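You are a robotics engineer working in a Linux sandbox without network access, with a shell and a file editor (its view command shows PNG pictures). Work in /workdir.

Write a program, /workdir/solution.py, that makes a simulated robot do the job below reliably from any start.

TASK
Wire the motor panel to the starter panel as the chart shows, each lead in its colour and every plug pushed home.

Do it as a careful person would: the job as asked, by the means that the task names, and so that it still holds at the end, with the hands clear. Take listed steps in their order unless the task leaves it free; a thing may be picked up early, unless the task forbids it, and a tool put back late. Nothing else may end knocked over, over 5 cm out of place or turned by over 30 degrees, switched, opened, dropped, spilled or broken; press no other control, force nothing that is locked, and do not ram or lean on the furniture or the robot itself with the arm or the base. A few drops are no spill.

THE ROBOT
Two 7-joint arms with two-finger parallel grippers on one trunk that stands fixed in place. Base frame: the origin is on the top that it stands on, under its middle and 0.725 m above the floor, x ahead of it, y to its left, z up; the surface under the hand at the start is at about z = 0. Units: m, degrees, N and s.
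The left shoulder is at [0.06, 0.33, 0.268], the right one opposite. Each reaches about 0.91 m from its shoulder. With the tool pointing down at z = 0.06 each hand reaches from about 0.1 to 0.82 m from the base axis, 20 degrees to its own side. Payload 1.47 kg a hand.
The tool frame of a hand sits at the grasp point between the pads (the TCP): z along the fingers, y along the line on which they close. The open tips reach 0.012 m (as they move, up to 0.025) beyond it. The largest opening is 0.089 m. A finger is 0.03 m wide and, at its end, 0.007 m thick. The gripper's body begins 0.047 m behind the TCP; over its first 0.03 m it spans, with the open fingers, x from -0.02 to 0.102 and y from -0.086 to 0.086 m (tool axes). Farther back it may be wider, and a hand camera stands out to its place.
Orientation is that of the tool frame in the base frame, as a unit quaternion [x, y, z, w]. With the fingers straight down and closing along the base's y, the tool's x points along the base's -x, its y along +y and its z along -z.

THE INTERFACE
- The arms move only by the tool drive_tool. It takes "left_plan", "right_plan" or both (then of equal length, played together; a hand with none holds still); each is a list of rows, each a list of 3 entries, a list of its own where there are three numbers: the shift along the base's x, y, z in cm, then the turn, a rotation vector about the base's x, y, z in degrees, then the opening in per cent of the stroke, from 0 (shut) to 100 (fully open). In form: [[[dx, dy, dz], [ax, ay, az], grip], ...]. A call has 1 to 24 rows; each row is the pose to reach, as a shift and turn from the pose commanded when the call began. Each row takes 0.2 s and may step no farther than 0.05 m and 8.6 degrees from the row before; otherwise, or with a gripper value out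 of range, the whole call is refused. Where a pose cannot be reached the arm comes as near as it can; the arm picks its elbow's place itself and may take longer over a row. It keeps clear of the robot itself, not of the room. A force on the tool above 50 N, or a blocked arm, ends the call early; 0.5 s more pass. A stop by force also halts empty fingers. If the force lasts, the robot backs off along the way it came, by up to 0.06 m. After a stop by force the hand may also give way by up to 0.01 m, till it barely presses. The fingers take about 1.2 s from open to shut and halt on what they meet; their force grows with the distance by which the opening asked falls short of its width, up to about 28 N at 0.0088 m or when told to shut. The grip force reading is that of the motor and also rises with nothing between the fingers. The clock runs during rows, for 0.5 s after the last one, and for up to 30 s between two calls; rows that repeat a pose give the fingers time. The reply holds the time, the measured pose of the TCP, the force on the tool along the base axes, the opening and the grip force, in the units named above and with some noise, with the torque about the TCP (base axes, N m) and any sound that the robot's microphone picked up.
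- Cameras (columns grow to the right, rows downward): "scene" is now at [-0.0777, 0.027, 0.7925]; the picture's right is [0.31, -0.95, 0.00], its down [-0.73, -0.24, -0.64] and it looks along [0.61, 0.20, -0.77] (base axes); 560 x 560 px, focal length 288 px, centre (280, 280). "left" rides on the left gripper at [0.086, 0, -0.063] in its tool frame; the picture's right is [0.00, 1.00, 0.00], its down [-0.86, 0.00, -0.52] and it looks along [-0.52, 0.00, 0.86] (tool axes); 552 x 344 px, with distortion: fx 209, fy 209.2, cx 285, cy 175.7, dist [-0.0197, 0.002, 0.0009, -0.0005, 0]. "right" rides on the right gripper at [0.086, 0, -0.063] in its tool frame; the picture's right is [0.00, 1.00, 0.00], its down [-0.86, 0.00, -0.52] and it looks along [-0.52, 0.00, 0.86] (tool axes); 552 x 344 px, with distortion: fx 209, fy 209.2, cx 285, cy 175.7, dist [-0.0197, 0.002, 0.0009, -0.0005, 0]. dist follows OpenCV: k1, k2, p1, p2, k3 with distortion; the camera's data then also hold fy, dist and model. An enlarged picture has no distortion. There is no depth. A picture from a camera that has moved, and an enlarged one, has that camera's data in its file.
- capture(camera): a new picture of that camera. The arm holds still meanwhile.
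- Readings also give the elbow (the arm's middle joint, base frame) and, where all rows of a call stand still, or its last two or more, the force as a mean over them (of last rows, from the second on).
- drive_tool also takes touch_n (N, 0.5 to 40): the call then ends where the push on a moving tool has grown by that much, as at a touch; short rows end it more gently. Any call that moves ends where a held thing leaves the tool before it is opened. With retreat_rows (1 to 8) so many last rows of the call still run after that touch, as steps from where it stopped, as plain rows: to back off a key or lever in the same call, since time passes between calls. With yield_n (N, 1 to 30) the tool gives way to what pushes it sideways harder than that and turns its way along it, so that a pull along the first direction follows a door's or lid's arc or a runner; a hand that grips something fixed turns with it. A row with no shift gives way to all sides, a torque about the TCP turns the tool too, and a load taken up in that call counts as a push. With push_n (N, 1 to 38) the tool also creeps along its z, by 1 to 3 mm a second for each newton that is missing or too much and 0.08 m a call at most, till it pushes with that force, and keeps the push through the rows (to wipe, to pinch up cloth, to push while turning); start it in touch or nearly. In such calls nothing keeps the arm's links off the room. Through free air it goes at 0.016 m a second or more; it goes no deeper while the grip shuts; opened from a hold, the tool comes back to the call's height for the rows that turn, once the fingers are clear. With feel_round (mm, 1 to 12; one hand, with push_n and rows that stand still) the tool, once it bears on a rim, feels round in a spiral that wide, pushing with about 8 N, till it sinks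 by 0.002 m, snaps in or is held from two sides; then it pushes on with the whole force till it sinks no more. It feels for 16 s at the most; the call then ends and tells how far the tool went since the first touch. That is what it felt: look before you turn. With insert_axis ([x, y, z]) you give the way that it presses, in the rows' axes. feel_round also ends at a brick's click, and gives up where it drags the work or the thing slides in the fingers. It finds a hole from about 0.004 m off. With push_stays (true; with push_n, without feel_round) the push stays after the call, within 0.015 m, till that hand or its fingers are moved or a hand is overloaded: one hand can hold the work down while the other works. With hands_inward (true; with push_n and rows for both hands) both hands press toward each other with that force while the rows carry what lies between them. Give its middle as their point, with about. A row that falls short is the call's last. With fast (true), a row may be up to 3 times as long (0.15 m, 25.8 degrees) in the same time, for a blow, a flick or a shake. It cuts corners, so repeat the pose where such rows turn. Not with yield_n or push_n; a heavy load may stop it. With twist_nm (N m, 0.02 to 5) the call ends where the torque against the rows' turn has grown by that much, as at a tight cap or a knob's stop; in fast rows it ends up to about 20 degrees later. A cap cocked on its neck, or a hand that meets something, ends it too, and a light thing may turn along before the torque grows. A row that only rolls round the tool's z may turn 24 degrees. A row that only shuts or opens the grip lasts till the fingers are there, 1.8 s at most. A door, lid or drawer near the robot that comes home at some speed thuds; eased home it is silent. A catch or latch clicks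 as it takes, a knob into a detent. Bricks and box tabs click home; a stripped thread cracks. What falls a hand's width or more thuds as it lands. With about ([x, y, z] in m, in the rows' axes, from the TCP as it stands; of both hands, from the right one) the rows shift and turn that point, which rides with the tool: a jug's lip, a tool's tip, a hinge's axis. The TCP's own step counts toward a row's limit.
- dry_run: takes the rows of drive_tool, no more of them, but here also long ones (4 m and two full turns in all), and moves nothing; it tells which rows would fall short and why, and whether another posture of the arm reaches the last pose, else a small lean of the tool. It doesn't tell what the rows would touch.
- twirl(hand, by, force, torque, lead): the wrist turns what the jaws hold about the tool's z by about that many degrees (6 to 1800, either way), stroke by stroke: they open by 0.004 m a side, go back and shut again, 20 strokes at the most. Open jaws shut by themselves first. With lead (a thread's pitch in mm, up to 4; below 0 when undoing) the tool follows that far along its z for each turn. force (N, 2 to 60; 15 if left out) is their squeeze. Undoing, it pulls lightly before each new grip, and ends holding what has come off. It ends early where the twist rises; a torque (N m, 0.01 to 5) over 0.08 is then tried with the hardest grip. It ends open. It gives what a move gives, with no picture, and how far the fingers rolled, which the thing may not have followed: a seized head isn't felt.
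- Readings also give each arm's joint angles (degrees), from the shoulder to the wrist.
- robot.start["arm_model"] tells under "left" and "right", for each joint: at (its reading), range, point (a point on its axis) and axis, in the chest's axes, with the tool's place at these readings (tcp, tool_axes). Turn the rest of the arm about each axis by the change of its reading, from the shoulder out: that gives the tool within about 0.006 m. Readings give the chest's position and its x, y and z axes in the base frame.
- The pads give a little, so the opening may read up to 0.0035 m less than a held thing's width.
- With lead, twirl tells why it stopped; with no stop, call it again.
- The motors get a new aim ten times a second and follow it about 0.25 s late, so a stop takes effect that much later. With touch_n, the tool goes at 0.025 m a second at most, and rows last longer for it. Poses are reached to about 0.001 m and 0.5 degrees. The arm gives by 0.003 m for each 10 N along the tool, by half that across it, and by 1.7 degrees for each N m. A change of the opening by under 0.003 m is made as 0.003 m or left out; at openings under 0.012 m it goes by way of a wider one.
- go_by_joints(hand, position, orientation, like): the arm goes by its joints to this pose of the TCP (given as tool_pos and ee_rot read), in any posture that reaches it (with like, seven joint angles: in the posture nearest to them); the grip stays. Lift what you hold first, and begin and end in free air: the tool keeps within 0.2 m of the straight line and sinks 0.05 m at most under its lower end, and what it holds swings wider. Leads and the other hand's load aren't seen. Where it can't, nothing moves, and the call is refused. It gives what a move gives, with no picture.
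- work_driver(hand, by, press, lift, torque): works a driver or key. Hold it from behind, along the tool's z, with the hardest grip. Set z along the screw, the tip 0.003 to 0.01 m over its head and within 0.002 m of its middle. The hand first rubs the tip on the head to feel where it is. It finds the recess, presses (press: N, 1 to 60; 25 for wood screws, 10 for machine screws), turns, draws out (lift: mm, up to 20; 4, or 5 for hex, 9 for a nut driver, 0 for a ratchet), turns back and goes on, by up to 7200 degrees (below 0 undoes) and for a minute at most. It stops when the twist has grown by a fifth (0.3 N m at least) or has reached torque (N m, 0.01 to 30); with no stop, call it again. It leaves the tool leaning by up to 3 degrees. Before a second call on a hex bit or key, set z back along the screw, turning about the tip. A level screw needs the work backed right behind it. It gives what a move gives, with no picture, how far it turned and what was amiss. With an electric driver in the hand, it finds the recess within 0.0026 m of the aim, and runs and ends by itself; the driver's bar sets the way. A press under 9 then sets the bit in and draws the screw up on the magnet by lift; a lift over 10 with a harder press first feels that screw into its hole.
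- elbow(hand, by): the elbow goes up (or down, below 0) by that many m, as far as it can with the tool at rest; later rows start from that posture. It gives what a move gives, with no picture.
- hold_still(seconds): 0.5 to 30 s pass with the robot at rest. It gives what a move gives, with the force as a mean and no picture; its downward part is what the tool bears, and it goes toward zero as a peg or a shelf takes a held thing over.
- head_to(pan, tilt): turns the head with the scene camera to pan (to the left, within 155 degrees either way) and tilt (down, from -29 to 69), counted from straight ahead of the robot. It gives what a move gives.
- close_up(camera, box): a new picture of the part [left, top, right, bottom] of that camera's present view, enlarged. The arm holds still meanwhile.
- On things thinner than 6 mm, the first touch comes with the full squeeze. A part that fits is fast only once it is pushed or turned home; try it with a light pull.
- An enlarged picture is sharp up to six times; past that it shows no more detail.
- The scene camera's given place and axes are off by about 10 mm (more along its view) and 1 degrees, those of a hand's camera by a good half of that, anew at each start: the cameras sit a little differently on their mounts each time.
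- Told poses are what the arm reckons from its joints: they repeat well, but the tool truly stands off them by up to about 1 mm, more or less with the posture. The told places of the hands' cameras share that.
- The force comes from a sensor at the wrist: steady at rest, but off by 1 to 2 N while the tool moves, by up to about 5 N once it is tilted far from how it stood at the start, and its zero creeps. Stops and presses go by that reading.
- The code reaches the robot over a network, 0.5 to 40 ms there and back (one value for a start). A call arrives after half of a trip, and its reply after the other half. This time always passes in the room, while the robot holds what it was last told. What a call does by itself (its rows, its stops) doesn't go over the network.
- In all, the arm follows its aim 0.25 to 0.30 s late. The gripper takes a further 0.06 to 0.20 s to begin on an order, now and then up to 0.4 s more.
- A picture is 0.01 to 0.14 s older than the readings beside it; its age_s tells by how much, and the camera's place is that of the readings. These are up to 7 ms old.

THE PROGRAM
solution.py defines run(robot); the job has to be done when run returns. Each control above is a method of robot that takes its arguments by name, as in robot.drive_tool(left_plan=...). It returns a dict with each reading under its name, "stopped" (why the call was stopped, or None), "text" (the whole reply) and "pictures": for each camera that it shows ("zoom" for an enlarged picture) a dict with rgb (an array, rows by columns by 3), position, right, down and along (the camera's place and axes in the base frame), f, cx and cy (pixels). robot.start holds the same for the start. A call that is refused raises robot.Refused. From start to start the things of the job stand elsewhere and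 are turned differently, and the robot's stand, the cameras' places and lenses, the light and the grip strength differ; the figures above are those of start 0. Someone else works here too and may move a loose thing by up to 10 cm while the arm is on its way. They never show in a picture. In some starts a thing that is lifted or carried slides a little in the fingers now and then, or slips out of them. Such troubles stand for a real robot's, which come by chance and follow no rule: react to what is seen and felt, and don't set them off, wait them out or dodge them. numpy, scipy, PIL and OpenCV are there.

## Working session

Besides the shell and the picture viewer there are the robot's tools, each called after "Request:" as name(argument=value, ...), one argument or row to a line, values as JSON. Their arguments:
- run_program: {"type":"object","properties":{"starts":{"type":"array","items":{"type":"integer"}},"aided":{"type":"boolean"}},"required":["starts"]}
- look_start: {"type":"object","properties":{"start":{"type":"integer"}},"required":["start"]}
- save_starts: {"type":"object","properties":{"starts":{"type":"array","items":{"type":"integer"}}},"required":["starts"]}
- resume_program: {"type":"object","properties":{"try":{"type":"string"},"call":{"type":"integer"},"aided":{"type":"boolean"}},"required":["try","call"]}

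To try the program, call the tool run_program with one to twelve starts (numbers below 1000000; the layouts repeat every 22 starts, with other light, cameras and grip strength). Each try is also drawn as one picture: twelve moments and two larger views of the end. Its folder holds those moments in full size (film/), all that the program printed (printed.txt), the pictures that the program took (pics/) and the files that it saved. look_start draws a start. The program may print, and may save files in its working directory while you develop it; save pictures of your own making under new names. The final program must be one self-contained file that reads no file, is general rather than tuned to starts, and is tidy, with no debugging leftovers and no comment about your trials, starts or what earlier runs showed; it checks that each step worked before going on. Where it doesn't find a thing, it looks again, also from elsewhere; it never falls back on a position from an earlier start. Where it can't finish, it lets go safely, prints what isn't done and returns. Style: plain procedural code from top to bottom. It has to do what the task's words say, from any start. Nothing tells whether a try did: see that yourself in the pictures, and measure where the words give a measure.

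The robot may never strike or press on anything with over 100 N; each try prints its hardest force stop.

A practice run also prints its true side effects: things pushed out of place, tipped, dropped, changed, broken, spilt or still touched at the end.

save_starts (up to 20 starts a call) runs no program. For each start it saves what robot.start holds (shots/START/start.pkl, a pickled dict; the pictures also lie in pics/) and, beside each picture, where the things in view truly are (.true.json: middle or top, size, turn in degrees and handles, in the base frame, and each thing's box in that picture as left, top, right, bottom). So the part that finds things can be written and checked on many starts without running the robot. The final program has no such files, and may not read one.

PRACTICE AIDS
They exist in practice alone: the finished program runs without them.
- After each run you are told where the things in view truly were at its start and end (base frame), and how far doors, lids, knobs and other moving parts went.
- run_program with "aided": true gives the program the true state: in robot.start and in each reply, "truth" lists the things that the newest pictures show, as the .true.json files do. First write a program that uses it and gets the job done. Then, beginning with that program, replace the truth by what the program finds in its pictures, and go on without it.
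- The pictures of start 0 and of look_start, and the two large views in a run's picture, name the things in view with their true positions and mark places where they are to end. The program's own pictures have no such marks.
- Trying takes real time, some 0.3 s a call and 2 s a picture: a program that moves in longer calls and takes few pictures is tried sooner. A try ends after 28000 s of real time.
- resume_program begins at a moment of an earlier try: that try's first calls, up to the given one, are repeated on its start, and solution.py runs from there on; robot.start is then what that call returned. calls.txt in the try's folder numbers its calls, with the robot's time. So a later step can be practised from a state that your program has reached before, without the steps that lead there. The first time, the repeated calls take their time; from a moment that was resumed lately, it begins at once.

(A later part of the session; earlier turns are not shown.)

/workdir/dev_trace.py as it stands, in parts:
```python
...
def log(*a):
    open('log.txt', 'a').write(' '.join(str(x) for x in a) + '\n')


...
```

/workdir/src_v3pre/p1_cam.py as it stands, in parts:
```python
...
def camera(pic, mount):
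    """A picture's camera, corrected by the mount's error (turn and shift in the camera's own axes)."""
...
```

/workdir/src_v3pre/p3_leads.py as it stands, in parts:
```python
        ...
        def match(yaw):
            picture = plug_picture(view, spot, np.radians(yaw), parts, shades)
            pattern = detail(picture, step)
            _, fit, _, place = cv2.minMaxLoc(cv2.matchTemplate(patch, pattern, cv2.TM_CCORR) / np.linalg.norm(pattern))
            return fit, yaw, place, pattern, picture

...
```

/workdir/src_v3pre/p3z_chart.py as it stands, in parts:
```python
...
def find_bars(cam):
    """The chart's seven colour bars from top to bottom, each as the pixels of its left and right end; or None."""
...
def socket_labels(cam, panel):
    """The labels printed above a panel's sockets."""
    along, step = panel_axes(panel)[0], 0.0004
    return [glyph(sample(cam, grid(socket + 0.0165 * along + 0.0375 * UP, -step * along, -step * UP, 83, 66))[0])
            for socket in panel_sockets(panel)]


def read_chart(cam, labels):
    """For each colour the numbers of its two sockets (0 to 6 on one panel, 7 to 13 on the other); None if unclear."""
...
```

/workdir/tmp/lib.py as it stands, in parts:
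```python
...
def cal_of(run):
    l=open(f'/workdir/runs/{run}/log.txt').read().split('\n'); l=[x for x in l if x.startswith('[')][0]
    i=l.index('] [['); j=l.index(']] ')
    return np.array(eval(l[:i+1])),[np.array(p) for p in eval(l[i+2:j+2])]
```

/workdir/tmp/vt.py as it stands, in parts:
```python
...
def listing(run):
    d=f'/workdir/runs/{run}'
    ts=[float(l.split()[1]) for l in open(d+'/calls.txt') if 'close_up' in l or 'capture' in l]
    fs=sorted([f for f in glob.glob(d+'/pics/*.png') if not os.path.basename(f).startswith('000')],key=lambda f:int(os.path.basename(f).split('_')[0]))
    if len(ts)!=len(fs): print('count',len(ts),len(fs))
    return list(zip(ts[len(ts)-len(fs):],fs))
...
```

```bash
cd /workdir; python tmp/fetches.py '023_*' | cut -c1-200; cat tmp/fetches.py tmp/lg.py tmp/vt.py
```

```text
26  408 brow at [499 385] yaw  -93 p   0 B land 523 held 7 
26  480 blac at [775 315] yaw  -80 p  -5   land 489 held 9  (509,272 -97 t7.9) (505,307 -83 t0.0)
26 1041 yell at [330 329] yaw -196 p   0   land 417 held 9  (498,232 -77 t26.1) (524,254 -93 t30.9)
26 1119 yell at [705 267] yaw -212 p   0 B land 417 held 10  (421,260 -80 t13.5) (466,224 -81 t12.9)
26 1201 yell at [627 313] yaw -122 p   0 B land 417 held 0  (416,258 -74 t13.7) (465,223 -81 t12.9)
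26 1240 yell at [632 299] yaw -161 p   0 B land 417 held 10  (430,361 -109 t0.0) (497,249 -128 t13.0)
27  396 blue at [683 367] yaw -112 p   0 B land 352 held 7  (341,283 175 t10.5) (361,249 173 t23.2)
27  455 red  at [741 348] yaw  -90 p   0 B land 420 held 10  (443,328 -92 t0.0) (447,233 -92 t12.0)
27  937 yell at [198 368] yaw -101 p  25   land 396 held 8  (529,260 -74 t6.3) (466,282 -88 t11.3)
27 1084 blac at [828 340] yaw  -72 p -15   land 498 held 9  (500,300 -98 t3.0) (529,345 -88 t0.5)
28  446 brow at [488 381] yaw  -69 p   0 B land 524 held 10 
28  529 grey at [250 422] yaw  -89 p  10   land 456 held 9  (467,224 -87 t12.1) (477,289 -85 t4.5)
28  610 grey at [673 259] yaw -184 p   0 B land 456 held 1  (474,223 -92 t12.8) (482,291 -85 t2.8)
28 2227 blac at [679 370] yaw  -58 p   0   land 540 held 0  (814,223 30 t50.0) (786,187 34 t50.0)
28 2274 blac at [675 358] yaw  -23 p   0   land 540 held 0 
31  696 brow at [476 402] yaw  -90 p   0 B land 524 held 10  (554,346 -93 t0.0) (554,207 -80 t12.6)
31  961 grey at [296 404] yaw -101 p   0 B land 456 held 10  (530,237 -21 t12.0)
31 1033 red  at [687 339] yaw  -80 p   0 B land 422 held 7  (422,282 167 t21.5) (428,247 173 t25.7)
32  492 blue at [581 364] yaw  -98 p   0 B land 343 held 7  (368,311 -97 t0.0) (361,242 -93 t13.1)
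32  681 brow at [541 390] yaw -116 p   0 B land 523 held 10  (531,296 -84 t0.0) (565,214 -78 t12.4)
32 1315 blac at [796 320] yaw  -85 p -10   land 479 held 9  (501,342 -92 t0.0) (488,285 -93 t5.9)
37  267 blac at [751 363] yaw  -75 p   0   land 489 held 6  (478,251 -146 t2.7) (532,303 -157 t0.0)
37  474 gree at [391 376] yaw -105 p   0 B land 449 held 10  (467,329 -85 t0.0) (481,231 -93 t11.3)
37  664 grey at [338 350] yaw -100 p   0 B land 445 held 0  (277,153 -5 t13.3) (338,163 -17 t22.6)
37  695 grey at [318 351] yaw  -80 p   0 B land 445 held 7  (484,247 -73 t1.2) (474,328 -78 t0.0)
37  868 red  at [641 383] yaw  -82 p   0 B land 421 held 10  (449,345 -93 t0.8) (449,226 -90 t12.9)
37 1054 blue at [581 375] yaw  -68 p   0 B land 353 held 8  (371,274 -149 t0.1) (357,232 -160 t12.8)
37 1325 blue at [553 342] yaw -182 p   0 B land 333 held 10 
38  378 gree at [313 314] yaw  -83 p   0 B land 331 held 10  (359,232 -90 t2.3) (355,339 -90 t0.0)
38  554 blue at [589 379] yaw  -79 p   0 B land 355 held 7 
38  626 red  at [708 356] yaw  -98 p   0 B land 423 held 10  (450,340 -93 t0.0) (450,227 -88 t12.0)
38  823 blac at [881 311] yaw  -97 p -30   land 511 held 9 
39  370 gree at [390 339] yaw  -87 p   0 B land 329 held 8  (348,239 -92 t0.0) (360,334 -85 t0.0)
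39  643 blue at [647 358] yaw -100 p   0 B land 373 held 7  (364,287 178 t10.0) (368,243 178 t14.4)
39  704 red  at [734 329] yaw  -86 p   0 B land 421 held 8  (444,318 -87 t0.0) (452,238 -97 t9.8)
39  881 blac at [838 300] yaw  -94 p -20   land 529 held 9 
39 1129 blue at [562 355] yaw -174 p   0 B land 393 held 10  (418,317 -84 t0.0) (419,226 -111 t14.2)
40  590 gree at [305 321] yaw  -56 p   0 B land 330 held 7 
40  668 blue at [614 346] yaw  -88 p   0 B land 354 held 10  (379,331 -92 t0.0) (371,245 -92 t0.0)
40  880 red  at [693 332] yaw -100 p   0 B land 412 held 10  (436,333 -90 t0.0) (455,195 -76 t18.7)
40 1107 blac at [759 293] yaw  -81 p   0   land 480 held 6  (506,324 -121 t0.0) (481,271 -121 t12.0)
43  262 grey at [278 364] yaw  -82 p   5 B land 456 held 10  (467,239 -87 t4.4) (473,301 -90 t0.0)
43  443 blue at [612 360] yaw  -89 p   0 B land 354 held 7  (336,273 -173 t0.0) (340,226 -176 t24.9)
43  707 red  at [686 330] yaw  -94 p   0 B land 422 held 7 
43  781 blac at [801 373] yaw -104 p -10   land 480 held 9  (503,261 -90 t12.9) (586,233 -2 t14.2)
43  865 blac at [704 302] yaw -195 p   0 B land 480 held 10  (508,367 -103 t0.0) (505,222 -78 t18.5)
43 1158 yell at [214 396] yaw  -94 p  20   land 388 held 8  (425,265 -107 t12.9) (492,264 -117 t15.2)
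43 1207 yell at [634 276] yaw -127 p   0 B land 388 held 10  (400,336 -102 t0.0) (447,238 -100 t13.7)
import sys,re,glob,numpy as np
array=np.array
for d in sorted(glob.glob('/workdir/runs/'+sys.argv[1])):
    L=open(d+'/log.txt').read().split('\n')
    def P(l):
        m=re.match(r'\s+([\d.]+) (\[.*?\]) \[(.*?)\] F (\[.*?\]) w (\S+)',l)
        return m and (float(m[1]),eval(m[2]),[float(x) for x in m[3].split()],float(m[5]),l)
    for i,l in enumerate(L):
        if l.startswith('STEP') and "'pose'" in l:
            step=eval(l[5:]); colour=step['colour']
            j=next((k for k in range(i+1,len(L)) if L[k].startswith('STEP')),len(L))
            mv=[P(x) for x in L[i+1:j] if P(x)]
            held=[x for x in mv if 0.001<x[3]<0.006]
            ks=[k for k in range(i,j) if L[k].startswith('survey')]
            res=[]
            if ks:
                for x in L[ks[-1]+1:j]:
                    mm=re.match(r'\s+%s \[(.*?)\] yaw (\S+) s([\d.]+)/\S+ t(\S+)'%colour,x)
                    if mm: res.append('(%d,%d %s t%s)'%(*[1e3*float(v) for v in mm[1].split()],mm[2],mm[4]))
            print(d.split('t')[-1].rjust(2),'%4d'%mv[0][0],colour[:4].ljust(4),'at',(1e3*step['point']).astype(int),'yaw %4.0f p %3.0f'%step['pose'],'B' if step['buried'] else ' ','land %d'%(1e3*step['landing'][0]),'held %d'%len(held),'SLIP' if any('left the tool' in x[4] for x in mv) else '',*res)
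import sys,re
# usage: lg.py run s:t0:t1 ...
for a in sys.argv[2:]:
    s,t0,t1=a.split(':'); t=0; print('==',a)
    for l in open(f'/workdir/runs/{sys.argv[1]}_start{s}/log.txt'):
        m=re.match(r'\s+([\d.]+) \[',l)
        if m: t=float(m[1])
        if float(t0)<=t<=float(t1):
            l=re.sub(r"stopped in row . \(left hand\): the force on the tool changed by as much as was asked[^\]]*",'TOUCH',l)
            l=re.sub(r"'stopped in row . \(left hand\): it sank[^\]]*",'SANK',l).replace('the left tool went since the first touch: ','')
            l=re.sub(r"left hand out of reach, approached as far as the arm can: ",'OOR ',l)
            print(re.sub(r' +',' ',l.rstrip())[:220])
import sys,re,glob,os,cv2,numpy as np
# usage: vt.py run cols scale t1 t2 ...  (pictures nearest to these times, or a-b ranges)
def listing(run):
    d=f'/workdir/runs/{run}'
    ts=[float(l.split()[1]) for l in open(d+'/calls.txt') if 'close_up' in l or 'capture' in l]
    fs=sorted([f for f in glob.glob(d+'/pics/*.png') if not os.path.basename(f).startswith('000')],key=lambda f:int(os.path.basename(f).split('_')[0]))
    if len(ts)!=len(fs): print('count',len(ts),len(fs))
    return list(zip(ts[len(ts)-len(fs):],fs))
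if __name__=='__main__':
    cols=int(sys.argv[2]); sc=float(sys.argv[3]); ims=[]
    for run in sys.argv[1].split(','):
        L=listing(run)
        for a in sys.argv[4:]:
            if '-' in a[1:]: lo,hi=map(float,a.split('-')); sel=[x for x in L if lo<=x[0]<=hi]
            elif a.startswith('#'): sel=[L[int(a[1:])]]
            elif a.startswith('e'): sel=[L[-int(a[1:])]]
            else: sel=[min(L,key=lambda x:abs(x[0]-float(a)))]
            for t,f in sel:
                im=cv2.imread(f); c=np.zeros((348,552,3),np.uint8)
                if im.shape[0]>348: k=min(348/im.shape[0],552/im.shape[1]); im=cv2.resize(im,None,fx=k,fy=k,interpolation=cv2.INTER_AREA)
                im=im[:348,:552]; c[:im.shape[0],:im.shape[1]]=im
                c=cv2.resize(c,None,fx=sc,fy=sc,interpolation=cv2.INTER_CUBIC if sc>1 else cv2.INTER_AREA)
                cv2.putText(c,'%s %.0fs'%(run[9:],t),(3,14),0,0.5,(255,0,255),1); ims.append(c)
    while len(ims)%cols: ims.append(ims[0]*0)
    cv2.imwrite('/workdir/tmp/a.png',np.vstack([np.hstack(ims[i:i+cols]) for i in range(0,len(ims),cols)]))
```

```bash
cd /workdir/tmp; python lg.py 023 26:400:450 | cut -c1-170; python vt.py 023_start26 3 0.9 400-480
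```

```text
== 26:400:450
 400.1 [0.6855, 0.175, 0.3882] [ -0. -16. 15.] F [0.1, -0.3, -0.5] w 0.0888 J [18, 33, 8, 49, -25, 91, 114]
survey 2
 brown [0.468 0.183] yaw 0 s0.72/0.93 t17.4
 brown [0.523 0.183] yaw -2 s0.57/1.00 t26.0
 black [0.85 0.13] yaw 16 s0.83/1.00 t50.0
 black [0.797 0.115] yaw 16 s0.83/1.00 t50.0
 grey [0.283 0.213] yaw 11 s0.88/0.93 t1.8
 grey [0.336 0.226] yaw 18 s0.85/0.99 t10.5
 yellow [0.185 0.202] yaw -20 s0.89/0.99 t50.0
 yellow [0.239 0.183] yaw -17 s0.87/0.95 t50.0
 plan [(3.2, 'brown'), (3.4, 'brown'), (3.4, 'brown'), (3.4, 'brown'), (3.6, 'brown'), (3.6, 'brown'), (3.6, 'brown'), (3.6, 'brown'), (3.8, 'brown'), (3.8, 'brown'), (4.
STEP {'point': array([0.499, 0.385]), 'pose': (-93.0, 0), 'colour': 'brown', 'landing': array([0.523, 0.3 ]), 'buried': True}
 408.2 [0.4984, 0.3854, 0.1664] [-93. -0. 0.] F [-0.2, -0.3, -0.2] w 0.0149 J [-10, -1, 3, 129, 1, 52, -10]
 409.2 [0.4991, 0.3841, 0.0971] [-93. 0. 0.] F [0.1, -0.1, 0.1] w 0.0149 J [-10, 6, 3, 133, 0, 41, -10]
 410.1 [0.4982, 0.3846, 0.048] [-93. 0. 0.] F [0.1, -0.1, 0.1] w 0.0149 J [-10, 13, 2, 135, -1, 33, -9]
 411.6 [0.499, 0.3847, 0.0256] [-93. -0. -0.] F [-0.2, -0.2, 0.0] w 0.0149 J [-9, 16, 2, 135, -1, 29, -9]
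 412.6 [0.4992, 0.3847, 0.0246] [-93. -0. -0.] F [-0.2, -0.3, 0.7] w 0.0149 ["TOUCH] J [-9, 16, 2, 135, -1, 29, -9]
 413.9 [0.4991, 0.3847, 0.0244] [-93. -0. -0.] F [-0.2, -0.1, -0.1] w 0.0036 J [-9, 16, 2, 135, -1, 29, -9]
 414.6 [0.4986, 0.3848, 0.0373] [-93. -0. -0.] F [-0.2, -0.3, -0.4] w 0.0036 J [-10, 14, 2, 135, -1, 31, -9]
 415.4 [0.5046, 0.42, 0.0377] [-93. -0. -0.] F [0.4, -0.3, -0.4] w 0.0036 J [-13, 16, 1, 132, 0, 32, -14]
 416.3 [0.5039, 0.4194, 0.1103] [-93. -0. -0.] F [0.2, -0.3, -0.5] w 0.0032 J [-12, 7, 1, 130, 0, 43, -14]
 417.1 [0.5048, 0.4203, 0.1246] [-93. 0. 0.] F [-0.1, -0.2, -0.4] w 0.0032 J [-12, 5, 1, 129, 0, 46, -14]
 422.4 [0.5049, 0.2847, 0.3209] [-93. -0. -0.] F [-0.2, -0.3, 0.0] w 0.0029 J [-4, -6, 10, 109, 1, 78, 2]
 427.8 [0.5229, 0.2852, 0.3191] [-180. -0. -0.] F [-0.1, -0.1, 0.0] w 0.0019 J [-1, -3, 6, 105, 1, 77, -84]
 444.4 [0.5228, 0.2852, 0.3191] [-180. -0. -0.] F [-0.1, -0.2, -0.4] w 0.0004 J [-1, -3, 6, 105, 1, 77, -84]
 445.6 [0.5229, 0.2852, 0.3191] [-180. -0. -0.] F [0.0, 0.0, 0.0] w 0.0216 J [-1, -3, 6, 105, 1, 77, -85]
 447.1 [0.5228, 0.2852, 0.3445] [-180. -0. -0.] F [0.0, -0.1, -0.1] w 0.0216 ['heard: thud, thud, thud'] J [-1, -3, 6, 101, 1, 82, -84]
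 447.9 [0.5228, 0.2852, 0.3444] [-180. 0. -0.] F [-0.1, -0.2, -0.2] w 0.0216 J [-1, -3, 6, 101, 0, 82, -84]
```

View /workdir/tmp/a.png

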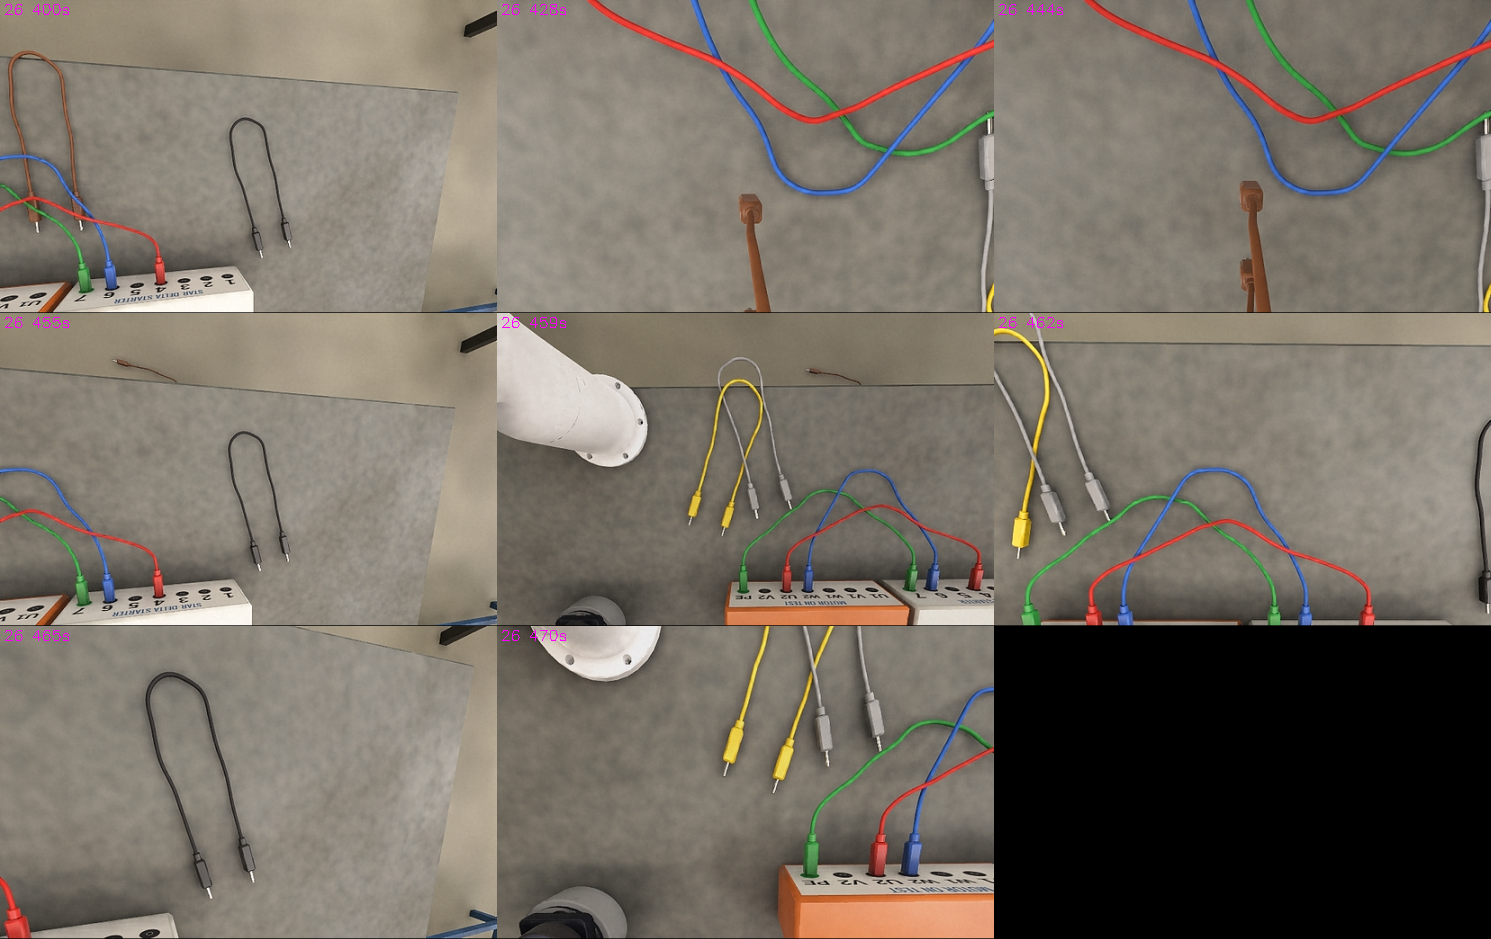

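```bash
cd /workdir/tmp; python - <<'E'
import sys,re,glob,numpy as np
array=np.array
for d in sorted(glob.glob('/workdir/runs/023_*')):
    L=open(d+'/log.txt').read().split('\n')
    def P(l):
        m=re.match(r'\s+([\d.]+) (\[.*?\]) \[(.*?)\] F (\[.*?\]) w (\S+)',l)
        return m and (float(m[1]),eval(m[2]),[float(x) for x in m[3].split()],float(m[5]),l)
    for i,l in enumerate(L):
        if l.startswith('STEP') and "'pose'" in l:
            step=eval(l[5:]); colour=step['colour']
            j=next((k for k in range(i+1,len(L)) if L[k].startswith('STEP')),len(L))
            mv=[P(x) for x in L[i+1:j] if P(x)]
            print(d[-2:],'%4d'%mv[0][0],colour[:4],step['pose'][1],' '.join('%d'%round(x[3]*1e4) for x in mv if x[3]<0.008), 'THUD' if any('thud' in x[4] for x in mv) else '')
E
python lg.py 023 28:440:502 38:850:872 39:900:930 37:1320:1380| cut -c1-140 | grep -v "yaw\|plan"
```

```text
26  408 brow 0 36 36 36 32 32 29 19 4 THUD
26  480 blac -5 29 29 29 29 29 29 29 29 29 
26 1041 yell 0 29 29 29 29 29 29 29 29 29 
26 1119 yell 0 29 29 29 29 29 29 29 29 29 29 
26 1201 yell 0 8 
26 1240 yell 0 29 29 29 29 29 29 29 29 29 29 
27  396 blue 0 36 36 36 36 31 31 29 8 
27  455 red 0 36 36 36 36 36 36 36 36 36 36 
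27  937 yell 25 31 31 29 29 29 29 29 29 
27 1084 blac -15 29 29 23 23 23 29 29 23 23 
28  446 brow 0 36 36 36 36 36 36 36 36 36 36 THUD
28  529 grey 10 32 32 29 29 29 29 29 29 29 
28  610 grey 0 11 
28 2227 blac 0 0 
28 2274 blac 0 0 
31  696 brow 0 28 28 28 28 28 28 28 28 28 28 
31  961 grey 0 28 28 28 28 28 28 28 28 28 28 
31 1033 red 0 37 37 37 37 37 31 31 9 
32  492 blue 0 37 37 31 31 31 31 27 3 
32  681 brow 0 37 37 37 37 37 31 31 24 20 20 
32 1315 blac -10 31 31 31 31 31 31 31 31 31 
37  267 blac 0 37 37 37 33 33 30 0 
37  474 gree 0 37 37 37 37 37 37 37 37 37 37 
37  664 grey 0 7 
37  695 grey 0 37 37 37 33 33 33 30 0 
37  868 red 0 33 33 33 33 33 33 33 33 33 33 
37 1054 blue 0 37 37 37 33 33 33 30 11 
37 1325 blue 0 22 22 22 22 22 22 22 22 22 22 THUD
38  378 gree 0 35 35 35 35 32 32 28 24 18 18 
38  554 blue 0 35 35 35 35 35 32 32 7 THUD
38  626 red 0 35 35 35 32 32 32 28 24 24 24 
38  823 blac -30 32 32 32 32 32 32 32 32 32 THUD
39  370 gree 0 36 36 36 36 36 32 28 15 8 4 
39  643 blue 0 36 36 32 32 32 28 20 4 
39  704 red 0 36 36 36 32 32 28 24 13 8 8 
39  881 blac -20 28 28 28 28 28 28 28 28 28 THUD
39 1129 blue 0 28 28 28 28 28 28 28 28 28 28 
40  590 gree 0 36 36 36 36 36 31 31 7 THUD
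40  668 blue 0 36 36 36 31 36 31 31 31 31 31 
40  880 red 0 36 36 36 36 36 31 31 24 24 24 
40 1107 blac 0 36 36 36 36 31 29 0 
43  262 grey 5 24 24 24 24 24 24 24 24 24 24 
43  443 blue 0 36 36 32 32 32 32 27 9 
43  707 red 0 24 24 24 20 20 20 15 3 THUD
43  781 blac -10 27 27 27 27 24 24 24 24 24 
43  865 blac 0 27 27 27 27 27 27 27 27 27 27 
43 1158 yell 20 27 27 27 27 27 27 27 27 
43 1207 yell 0 32 32 32 32 32 32 32 32 32 32 
== 28:440:502
 446.9 [0.4882, 0.3802, 0.164] [-69. 0. 0.] F [-0.8, -0.4, 0.5] w 0.0148 J [-19, -3, 12, 131, 1, 52, 13]
 447.8 [0.4891, 0.3812, 0.0967] [-69. 0. 0.] F [-0.4, 0.0, 0.4] w 0.0148 J [-19, 5, 12, 135, -1, 40, 15]
 448.9 [0.4873, 0.3802, 0.0479] [-69. 0. -0.] F [-0.6, -0.7, 0.3] w 0.0148 J [-18, 12, 11, 137, -5, 32, 18]
 450.4 [0.4891, 0.3808, 0.0254] [-69. 0. 0.] F [-0.5, 0.0, 0.0] w 0.0148 J [-18, 15, 10, 137, -5, 28, 18]
 451.3 [0.4894, 0.3808, 0.0254] [-69. 0. 0.] F [-0.5, -0.4, 0.9] w 0.0148 ["TOUCH] J [-18, 15, 10, 137, -5, 28, 18]
 452.4 [0.4893, 0.3808, 0.0251] [-69. 0. 0.] F [-0.4, -0.3, 0.1] w 0.0036 J [-18, 15, 10, 137, -5, 28, 18]
 453.1 [0.4887, 0.3812, 0.0372] [-69. 0. 0.] F [-0.3, -0.1, -0.7] w 0.0036 J [-18, 13, 11, 137, -4, 30, 18]
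 454.2 [0.4831, 0.4187, 0.0377] [-69. -0. -0.] F [-1.1, -0.1, -0.4] w 0.0036 J [-21, 13, 9, 137, -4, 30, 13]
 455.1 [0.4832, 0.4183, 0.1099] [-69. 0. -0.] F [-1.0, -0.3, -0.8] w 0.0036 J [-21, 3, 10, 134, -1, 42, 10]
 455.8 [0.4836, 0.4195, 0.1251] [-69. -0. -0.] F [-0.6, -0.3, -0.5] w 0.0036 J [-21, 2, 10, 134, 0, 45, 10]
 461.1 [0.4834, 0.2836, 0.3202] [-69. -0. -0.] F [-0.4, 0.2, -0.8] w 0.0036 J [-13, -11, 18, 113, 3, 78, 24]
 466.5 [0.5244, 0.2844, 0.3201] [-180. -0. 0.] F [0.1, -0.5, -0.2] w 0.0036 J [-6, -2, 12, 104, 0, 78, -85]
 483.0 [0.5243, 0.2844, 0.3201] [-180. -0. 0.] F [-0.3, -0.4, -0.2] w 0.0036 J [-6, -2, 12, 104, 0, 78, -85]
 488.4 [0.739, 0.2836, 0.0495] [-180. 0. 0.] F [-0.4, -0.2, -0.3] w 0.0036 J [-3, 55, 11, 65, -10, 61, -81]
 489.5 [0.7399, 0.284, 0.0363] [-180. 0. 0.] F [-0.3, -0.3, 0.4] w 0.0036 J [-3, 56, 11, 65, -11, 60, -81]
 490.6 [0.7398, 0.284, 0.0361] [-180. 0. 0.] F [-0.2, -0.2, 0.2] w 0.0216 J [-3, 56, 11, 65, -11, 60, -81]
 492.1 [0.7399, 0.2842, 0.0608] [-180. -0. 0.] F [-0.4, 0.2, 0.3] w 0.0216 J [-3, 54, 11, 64, -10, 63, -82]
 494.0 [0.7399, 0.2843, 0.1453] [-180. 0. -0.] F [0.0, -0.5, -0.4] w 0.0216 J [-3, 49, 12, 59, -10, 73, -82]
 498.9 [0.6992, 0.2024, 0.3293] [-43. -12. 12.] F [-0.4, 0.1, 0.0] w 0.0889 J [19, 22, -8, 76, -2, 65, 60]
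 501.3 [0.6858, 0.1744, 0.3887] [ 0. -16. 15.] F [-1.0, -0.3, 0.5] w 0.0889 ['heard: thud, thud'] J [30, 34, -17, 50, -10, 89, 109]
== 38:850:872
 860.6 [0.5103, 0.2859, 0.3205] [-180. 0. 0.] F [-0.2, -0.7, -0.4] w 0.0032 J [13, -5, -7, 107, -1, 78, -84]
 866.0 [0.7265, 0.2851, 0.0499] [-180. -0. -0.] F [-0.4, -0.1, 0.0] w 0.0032 J [9, 51, -8, 72, 7, 58, -90]
 867.2 [0.7257, 0.2852, 0.0361] [-180. -0. -0.] F [-0.4, -0.8, -0.2] w 0.0032 J [9, 52, -7, 72, 7, 56, -90]
 868.4 [0.7256, 0.285, 0.0358] [-180. -0. -0.] F [-0.4, -0.8, -0.1] w 0.0213 J [9, 52, -7, 72, 7, 56, -90]
 869.9 [0.7255, 0.2852, 0.0613] [-180. -0. -0.] F [-0.4, -0.7, 0.0] w 0.0213 ['heard: thud, thud'] J [9, 50, -7, 72, 6, 59, -89]
 871.2 [0.7256, 0.2858, 0.1445] [-180. -0. 0.] F [-0.4, -0.9, -0.1] w 0.0213 J [8, 45, -7, 66, 6, 70, -89]
== 39:900:930
 902.7 [0.5296, 0.2853, 0.3195] [-180. -0. 0.] F [0.6, 0.3, -0.5] w 0.0028 J [5, -2, 0, 104, 0, 78, -84]
 919.2 [0.5297, 0.2853, 0.3196] [-180. -0. 0.] F [0.6, 0.3, -0.4] w 0.0028 J [5, -2, 0, 104, 0, 78, -84]
 924.6 [0.744, 0.2855, 0.0497] [-180. 0. -0.] F [0.3, 0.4, -0.1] w 0.0028 J [3, 55, 1, 63, -1, 61, -86]
 925.7 [0.7442, 0.2845, 0.036] [-180. 0. 0.] F [0.3, 0.1, -0.1] w 0.0028 J [5, 57, -2, 63, 1, 61, -87]
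 926.8 [0.744, 0.2844, 0.0359] [-180. 0. 0.] F [0.3, 0.4, -0.1] w 0.0209 J [5, 57, -2, 63, 1, 61, -87]
 928.5 [0.7442, 0.2847, 0.0614] [-180. 0. -0.] F [0.2, 0.3, -0.2] w 0.0209 ['heard: thud, thud, thud'] J [5, 54, -1, 64, 1, 62, -87]
 929.8 [0.7436, 0.2846, 0.1451] [-180. -0. -0.] F [0.5, 0.4, 0.1] w 0.0209 J [4, 50, -1, 57, 1, 73, -86]
== 37:1320:1380
 1325.1 [0.5021, 0.3104, 0.2059] [-148. -3. -0.] F [0.6, 0.3, -0.3] w 0.0152 J [99, -61, -74, 122, -57, 84, -14]
 1326.7 [0.5531, 0.3421, 0.1657] [-182. 0. -0.] F [0.2, -0.2, 0.0] w 0.0152 J [108, -66, -82, 112, -65, 87, -51]
 1327.7 [0.553, 0.3413, 0.0965] [-182. 0. 0.] F [0.4, 0.1, 0.2] w 0.0152 J [109, -70, -90, 116, -72, 82, -49]
 1328.8 [0.5533, 0.3418, 0.049] [-182. 0. 0.] F [0.8, 0.0, -0.2] w 0.0152 J [110, -72, -95, 117, -76, 78, -48]
 1330.3 [0.5537, 0.3421, 0.0256] [-182. -0. -0.] F [0.7, -0.1, 0.8] w 0.0152 J [110, -74, -98, 117, -79, 75, -47]
 1331.3 [0.5535, 0.342, 0.0256] [-182. -0. -0.] F [0.5, -0.3, 0.6] w 0.0152 ["TOUCH] J [110, -74, -98, 117, -79, 75, -47]
 1332.7 [0.5534, 0.342, 0.0255] [-182. -0. -0.] F [0.5, -0.1, 0.0] w 0.0022 J [110, -74, -98, 117, -79, 75, -47]
 1333.5 [0.5531, 0.3422, 0.0376] [-182. -0. -0.] F [0.3, 0.0, -0.3] w 0.0022 J [110, -73, -97, 117, -78, 76, -48]
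 1334.4 [0.5527, 0.4201, 0.0382] [-182. 0. 0.] F [0.5, 0.1, 0.2] w 0.0022 J [102, -73, -97, 115, -78, 77, -57]
 1335.4 [0.5527, 0.4203, 0.1091] [-182. 0. 0.] F [0.7, 0.1, 0.2] w 0.0022 J [101, -68, -89, 114, -70, 82, -59]
 1336.2 [0.552, 0.4198, 0.1251] [-182. -0. -0.] F [0.3, -0.3, 0.1] w 0.0022 J [100, -67, -88, 113, -68, 83, -59]
 1341.6 [0.5533, 0.2855, 0.3202] [-182. -0. -0.] F [0.9, 0.2, -0.4] w 0.0022 J [117, -51, -74, 94, -50, 99, -52]
 1347.0 [0.3336, 0.2856, 0.3193] [-180. 0. 0.] F [0.6, 0.2, -0.5] w 0.0022 J [86, -66, -40, 132, -38, 105, -34]
 1363.5 [0.3337, 0.2855, 0.3193] [-180. 0. 0.] F [0.8, 0.3, -0.2] w 0.0022 J [86, -66, -40, 132, -38, 105, -34]
 1368.9 [0.5475, 0.2846, 0.051] [-180. 0. -0.] F [0.7, 0.2, 0.2] w 0.0022 J [116, -68, -97, 118, -74, 74, -39]
 1370.1 [0.5487, 0.2852, 0.0355] [-180. 0. -0.] F [0.5, 0.1, 0.9] w 0.0022 J [117, -69, -99, 118, -76, 73, -39]
 1371.3 [0.5486, 0.2853, 0.0356] [-180. 0. -0.] F [0.5, 0.2, 0.4] w 0.0211 J [117, -69, -99, 118, -76, 73, -39]
 1372.9 [0.5479, 0.2853, 0.0609] [-180. 0. -0.] F [0.4, 0.2, 0.0] w 0.0211 J [116, -68, -96, 118, -73, 75, -39]
 1374.1 [0.5479, 0.2853, 0.1454] [-180. 0. 0.] F [0.7, 0.1, 0.1] w 0.0211 J [114, -63, -86, 114, -64, 83, -42]
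! posture -86.1
 1375.7 [0.548, 0.2505, 0.3297] [-180. -0. -0.] F [0.7, -0.2, -0.7] w 0.0888 J [121, -51, -74, 93, -50, 100, -45]
 1379.2 [0.5479, 0.2505, 0.3296] [ 0. 0. -0.] F [0.7, -0.1, 0.1] w 0.0888 ['heard: thud, thud, thud, thud'] J [45, 4, -37, 97, 2, 80, 98]
```

```bash
cd /workdir/tmp; python - <<'E'
from vt import listing
import cv2,numpy as np
ims=[]
for s,t0,t1 in ((28,440,503),(38,815,880),(39,875,940),(37,1315,1386)):
    L=listing(f'023_start{s}')
    pre=[x for x in L if x[0]<t0+8][-1:]
    sel=pre+[x for x in L if t0+8<=x[0]<=t1][:3]
    row=[]
    for t,f in sel:
        im=cv2.imread(f); im=cv2.resize(im,(440,275),interpolation=cv2.INTER_AREA); cv2.putText(im,f'{s} {t:.0f}',(3,14),0,0.5,(255,0,255),1); row.append(im)
    while len(row)<4: row.append(row[0]*0)
    ims.append(np.hstack(row))
cv2.imwrite('a.png',np.vstack(ims))
E
```

```text
(no output)
```

View /workdir/tmp/a.png

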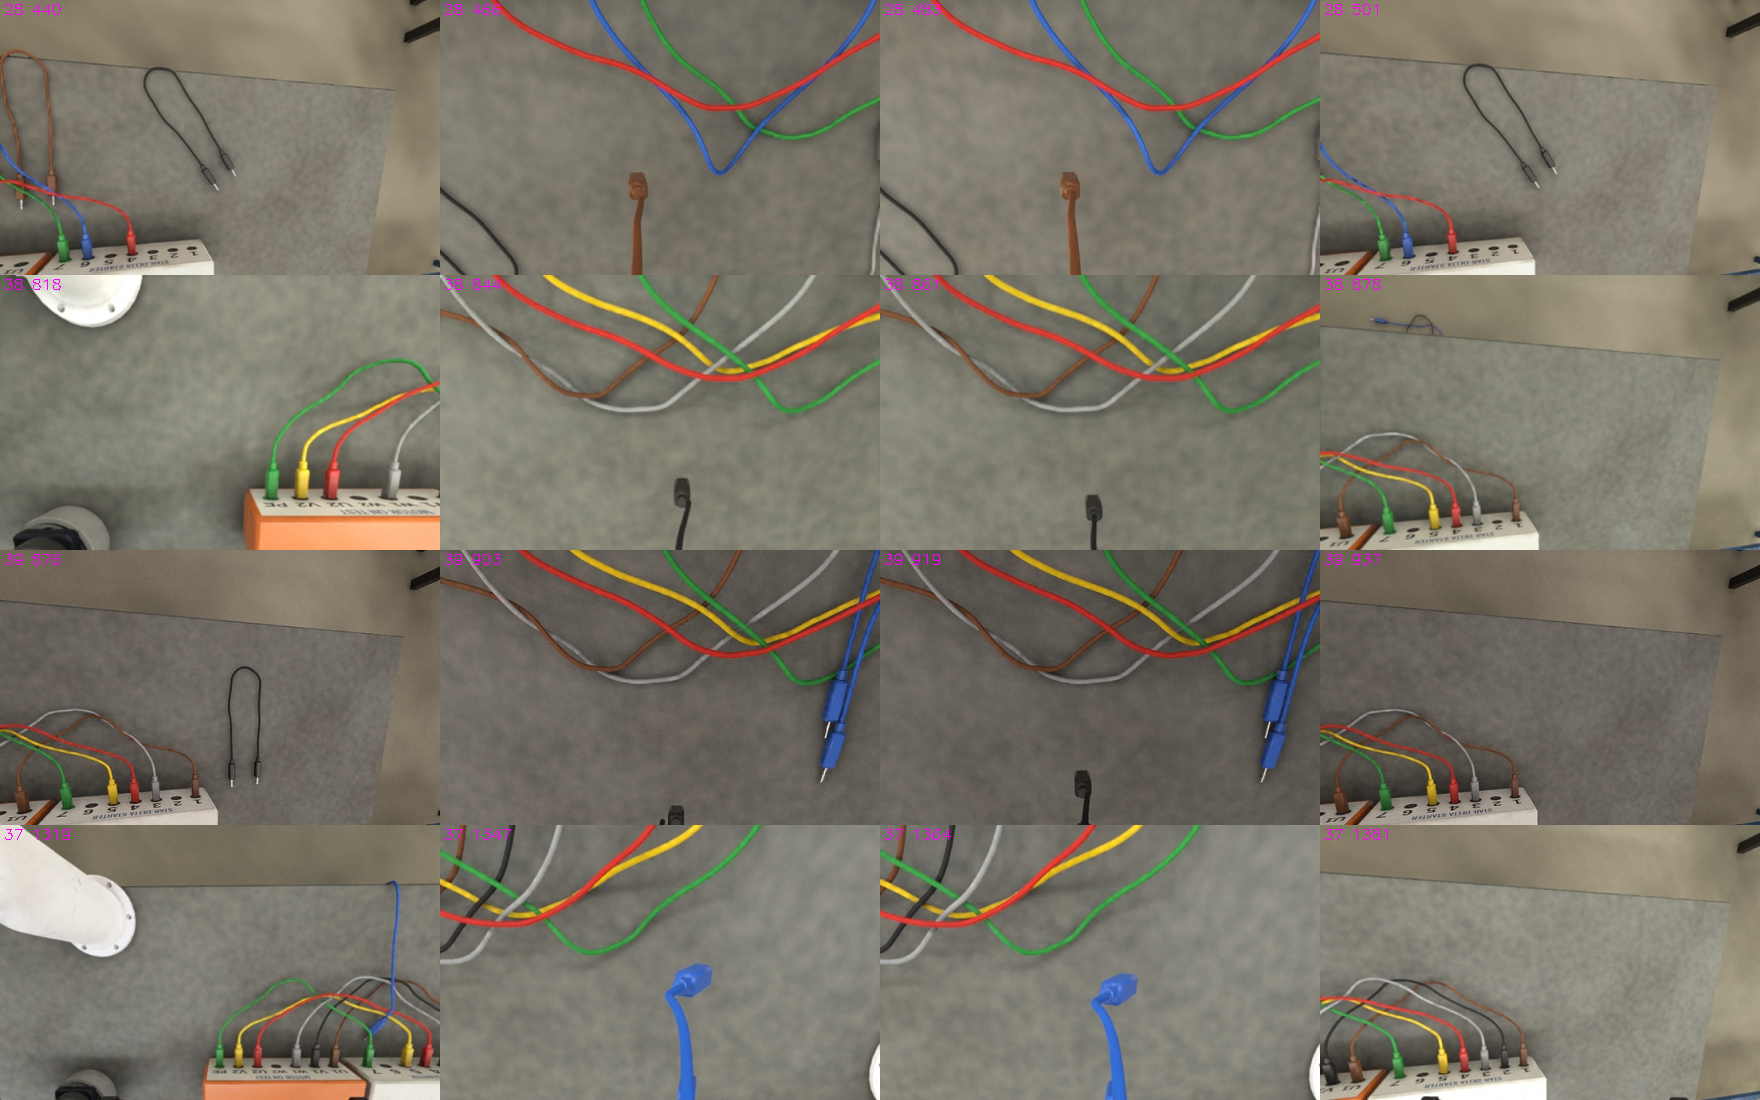

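```bash
cd /workdir; grep -h -A1 "^def " src_v1/p6* src_v1/p7* | grep -v "^--" | paste - - | cut -c1-220 | grep -i "cord\|drag\|pull\|draw" ; echo; grep -h -A1 "^def " src_v2/p6* src_v2/p7* | grep -v "^--" | paste - - | cut -c1-220 | grep -i "cord\|drag\|pull\|draw"; cd tmp; python - <<'E'
import cv2,numpy as np,glob
ims=[]
for s in (29,35):
    fs=sorted(glob.glob(f'/workdir/runs/023_start{s}/pics/*zoom.png'))
    ims.append(np.hstack([cv2.resize(cv2.imread(f),(552,348)) for f in fs[:3]]))
cv2.imwrite('a.png',np.vstack(ims))
E
```

```text
def let_go(job):	    """Opens the fingers a little and draws the hand up."""
def carry(job, position, angles=None):	    """Moves the held plug, slowly and feeling for a snag where cords are tangled; tells whether it got there."""

def outline(plugs):	    """Points along these plugs and their halves of the cords."""
def common_trouble(job, point):	    """What counts against a grip at a point: wired cords close by, and grips that failed there."""
def pinches(job, plugs, plug):	    """Places near the middle of a plug's cord where it could be pinched, each with how hard that is."""
def let_go(job):	    """Opens the fingers a little and draws the hand up."""
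def take_cord(job, pinch):	    """Pinches a cord that lies on the table or hangs just over its edge; tells whether it is held."""
def fetch(job, step):	    """Draws a lead out by the middle of its cord and lays it in the free strip, where its plugs can be taken."""
```

View /workdir/tmp/a.png

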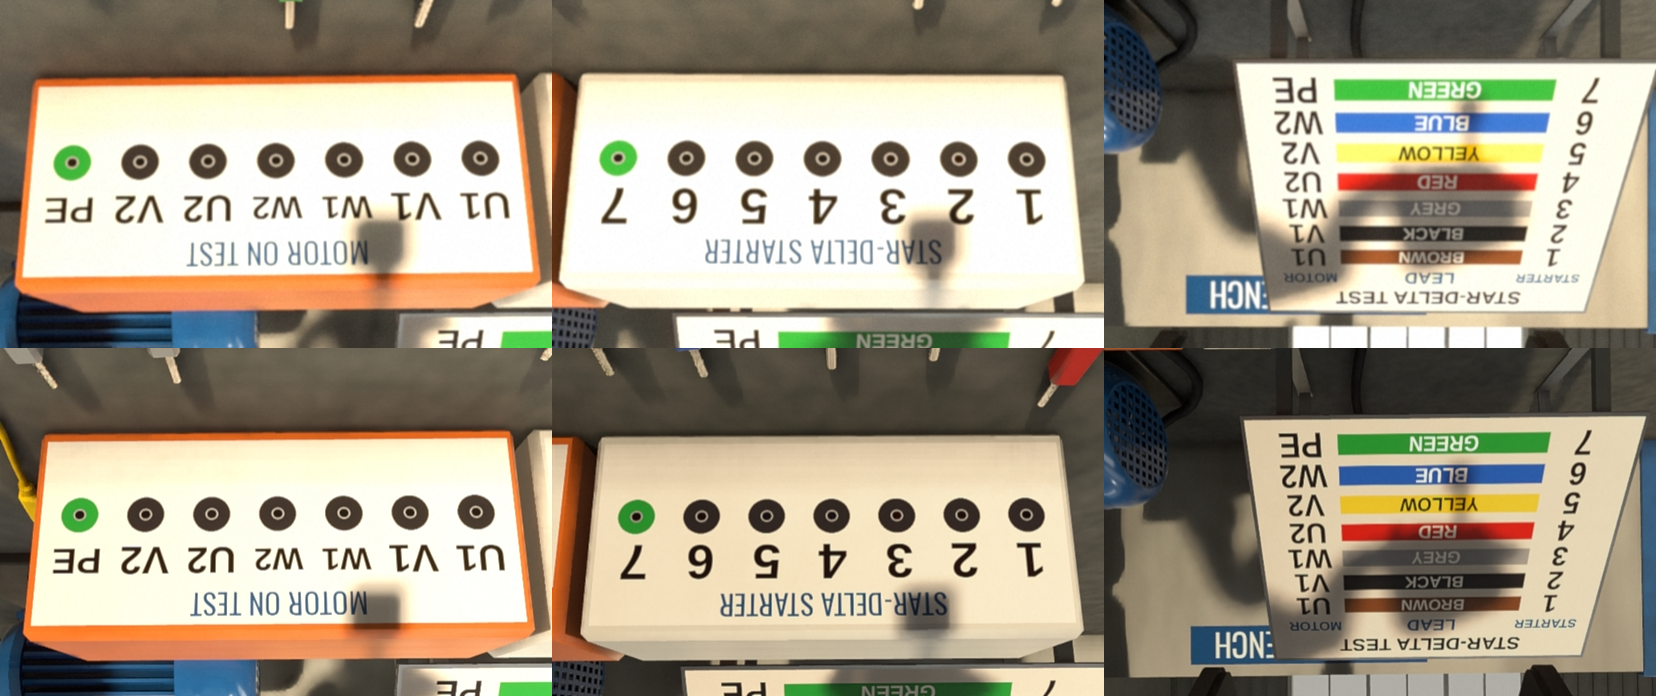

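```bash
cd /workdir/tmp; cat mock.py | head -60; cat ../runs/023_start29/pics/024_zoom.json; ls ../runs | wc -l
```

```text
import lib, json, random, sys, os, time
from lib import *
os.chdir('/workdir/tmp')
g={}; exec(open('/workdir/solution.py').read(),g)
g['keep']=lambda job: None
s=int(sys.argv[2]) if len(sys.argv)>2 else 11
P=pics_of(f'015_start{s}'); m,p=cal_of(f'015_start{s}')
W={'brown': (6, 13), 'black': (5, 12), 'grey': (4, 11), 'red': (2, 10), 'yellow': (1, 9), 'blue': (3, 8), 'green': (0, 7)}
class R:
    class Refused(Exception): pass
    def __init__(s):
        s.p=np.array([.5,.2,.25]); s.r=attitude((0,0,0)); s.w=.08; s.t=0; s.start=s.rep(); s.start['right_tool_pos']=[.4,0,.3]
    def rep(s,text='',stop=None):
        return {'left_tool_pos':s.p.tolist(),'left_ee_rot':s.r.as_quat().tolist(),'left_gripper_width':s.w,'left_contact_force':[0,random.choice([0,5]),0],'clock':s.t,'text':text,'heard':text[7:],'the left tool went since the first touch':[0,random.choice([-.003,-.01,-.01]),0],'stopped':stop,'left_joint angles':[0]*7}
    def drive_tool(s,left_plan=None,right_plan=None,**k):
        json.dumps([left_plan,right_plan,k])
        if left_plan is None: return s.rep()
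        assert 1<=len(left_plan)<=24
        a,b=np.zeros(3),Rot.identity()
        for row in left_plan:
            r=Rot.from_rotvec(row[1],degrees=True)
            assert np.linalg.norm(row[0]-a)<=5 and np.degrees((r*b.inv()).magnitude())<=8.6
            a,b=np.array(row[0]),r
        s.p=s.p+a/100; s.r=b*s.r; s.t+=.2*len(left_plan)+.5
        s.w=row[2]*.00089 if row[2] else (s.w if s.w<.014 and random.random()>.01 else random.choice([.0124]*8+[0,.0135,.003,.003,.003]))
        if 'push_n' in k:
            s.p=s.p+[0,-random.choice([.005,.012,.012]),0]; s.r=Rot.from_rotvec([.04,0,0])*s.r
            return s.rep(random.choice(['heard: snap']+['']*6),stop='it sank' if 'feel_round' in k else None)
        return s.rep(random.choice(['']*200+['heard: pop']),stop='x' if random.random()<.02 else None)
    def go_by_joints(s,**k): json.dumps(k); return s.rep()
    def capture(s,**k): return {'pictures':{'left':P[0]}}
    def close_up(s,**k): json.dumps(k); return {'pictures':{'zoom':P[-1-(s.p[0]<.5)]}}
    def hold_still(s,**k): return s.rep()
def prep(job):
    job.update(mount=m,panels=p,wiring=W,angles=np.zeros(3)); job['sockets']=np.vstack([panel_sockets(x) for x in p]); job['arcs']={c:cord_arc(*job['sockets'][list(q)]) for c,q in W.items()}
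    return True
g['find_panels']=g['measure_panels']=g['read_wiring']=prep
osv=g['survey']; cache={}
def sv(job,colours,places,at_least):
    if 'a' not in cache: cache['a']=osv(job,COLOURS,[(.27,.166,.47),(.66,.166,.47)],2)
    return cache['a'][0],[q for q in cache['a'][1] if q['colour'] in colours]
g['survey']=sv
ofp=g['find_plugs']
g['STEPS']=30
for seed in range(int(sys.argv[1])):
    random.seed(seed); t=time.time(); g['run'](R()); print(time.time()-t)
{"position": [0.6227, 0.2477, 0.2773], "right": [1.0, -0.0019, 0.0002], "down": [-0.0002, -0.0026, 1.0], "along": [-0.0019, -1.0, -0.0026], "f": 365.1, "cx": 266.4, "cy": 233.1, "age_s": 0.061}82
```

```bash
cd /workdir/tmp; cat lib.py | head -50; cat > ch.py <<'E'
import sys,glob,os,json,re
from lib import *
def load(f):
    d=json.load(open(f[:-4]+'.json')); d['rgb']=cv2.imread(f)[...,::-1].copy(); return d
def startup(run):
    d=f'/workdir/runs/{run}'
    fs=sorted(glob.glob(d+'/pics/*zoom.png'),key=lambda f:int(os.path.basename(f).split('_')[0]))[:8]
    Z=[load(f) for f in fs]
    ch=[z for z in Z[2:] if z['along'][2]>-0.2]
    m,p=cal_of(run)
    return Z[:2],ch,m,p
if __name__=='__main__':
  for run in sys.argv[1:]:
    fr,ch,m,p=startup(run)
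    labels=[l for n in (0,1) for l in socket_labels(camera(fr[n],m),p[n])]
    for c in ch:
        cam=camera(c,m); b=find_bars(cam)
        print(run,b is not None,read_chart(cam,labels))
E
python ch.py 023_start29 023_start35 023_start26
```

```text
import glob, json, os, cv2, numpy as np
np.set_printoptions(precision=4,suppress=True,linewidth=170)
exec(''.join(open(f).read() for f in sorted(glob.glob('/workdir/src/p*.py'))))
def loadf(f):
    c=json.load(open(f[:-4]+'.json')); c['rgb']=cv2.imread(f)[:,:,::-1].copy(); return c
def num(f): return int(os.path.basename(f).split('_')[0])
def picfiles(run): return [f for f in sorted(glob.glob(f'/workdir/runs/{run}/pics/*.png'),key=num) if num(f)>0]
def pics_of(run): return [loadf(f) for f in picfiles(run)]
def save(im,name='a'): cv2.imwrite(f'/workdir/tmp/{name}.png',np.clip(im,0,255).astype(np.uint8)[...,::-1] if im.ndim==3 else np.clip(im,0,255).astype(np.uint8))
def tile(ims,cols):
    h=max(i.shape[0] for i in ims); w=max(i.shape[1] for i in ims)
    out=np.zeros((h*((len(ims)+cols-1)//cols),w*cols,3),np.float32)
    for k,i in enumerate(ims):
        if i.ndim==2: i=np.dstack([i]*3)
        out[k//cols*h:k//cols*h+i.shape[0],k%cols*w:k%cols*w+i.shape[1]]=i
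    return out
PAINT={'red':(255,0,0),'brown':(150,80,20),'yellow':(255,255,0),'green':(0,200,0),'blue':(0,80,255),'grey':(255,255,255),'black':(255,0,255)}
def paint(v):
    im=np.zeros(v['rgb'].shape,np.float32)+40*v['seen'][...,None]
    for c,m in v['maps'].items(): im+=m[...,None]*np.array(PAINT[c])
    return im
def px(v,p): return (int(round((p[0]-v['corner'][0])/v['step'])),int(round((v['corner'][1]-p[1])/v['step'])))
def drawplug(im,v,p):
    a,_=plug_axes(p['yaw']); cv2.arrowedLine(im,px(v,p['at']-0.029*a),px(v,p['at']+0.029*a),(0,255,255),1,tipLength=.15)
    cv2.putText(im,'%s %.2f'%(p['colour'][:3],p['score']),px(v,p['at']+0.04*a-[0.015,0,0]),0,0.33,(0,255,255),1)
def truth(s):
    th={}
    for c in ['scene','left','right']:
        for t in json.load(open(f'/workdir/shots/{s%22}/pics/000_{c}.true.json'))['things']:
            if 'plug' in t['name']: th[(t['name'],tuple(t['centre']))]=t
    return list(th.values())
def cal_of(run):
    l=open(f'/workdir/runs/{run}/log.txt').read().split('\n'); l=[x for x in l if x.startswith('[')][0]
    i=l.index('] [['); j=l.index(']] ')
    return np.array(eval(l[:i+1])),[np.array(p) for p in eval(l[i+2:j+2])]
023_start29 False None
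023_start29 False None
023_start29 False None
023_start29 False None
023_start35 False None
023_start35 False None
023_start35 False None
023_start35 False None
023_start26 True {'brown': (6, 13), 'black': (5, 12), 'grey': (4, 11), 'red': (2, 10), 'yellow': (1, 9), 'blue': (3, 8), 'green': (0, 7)}
```

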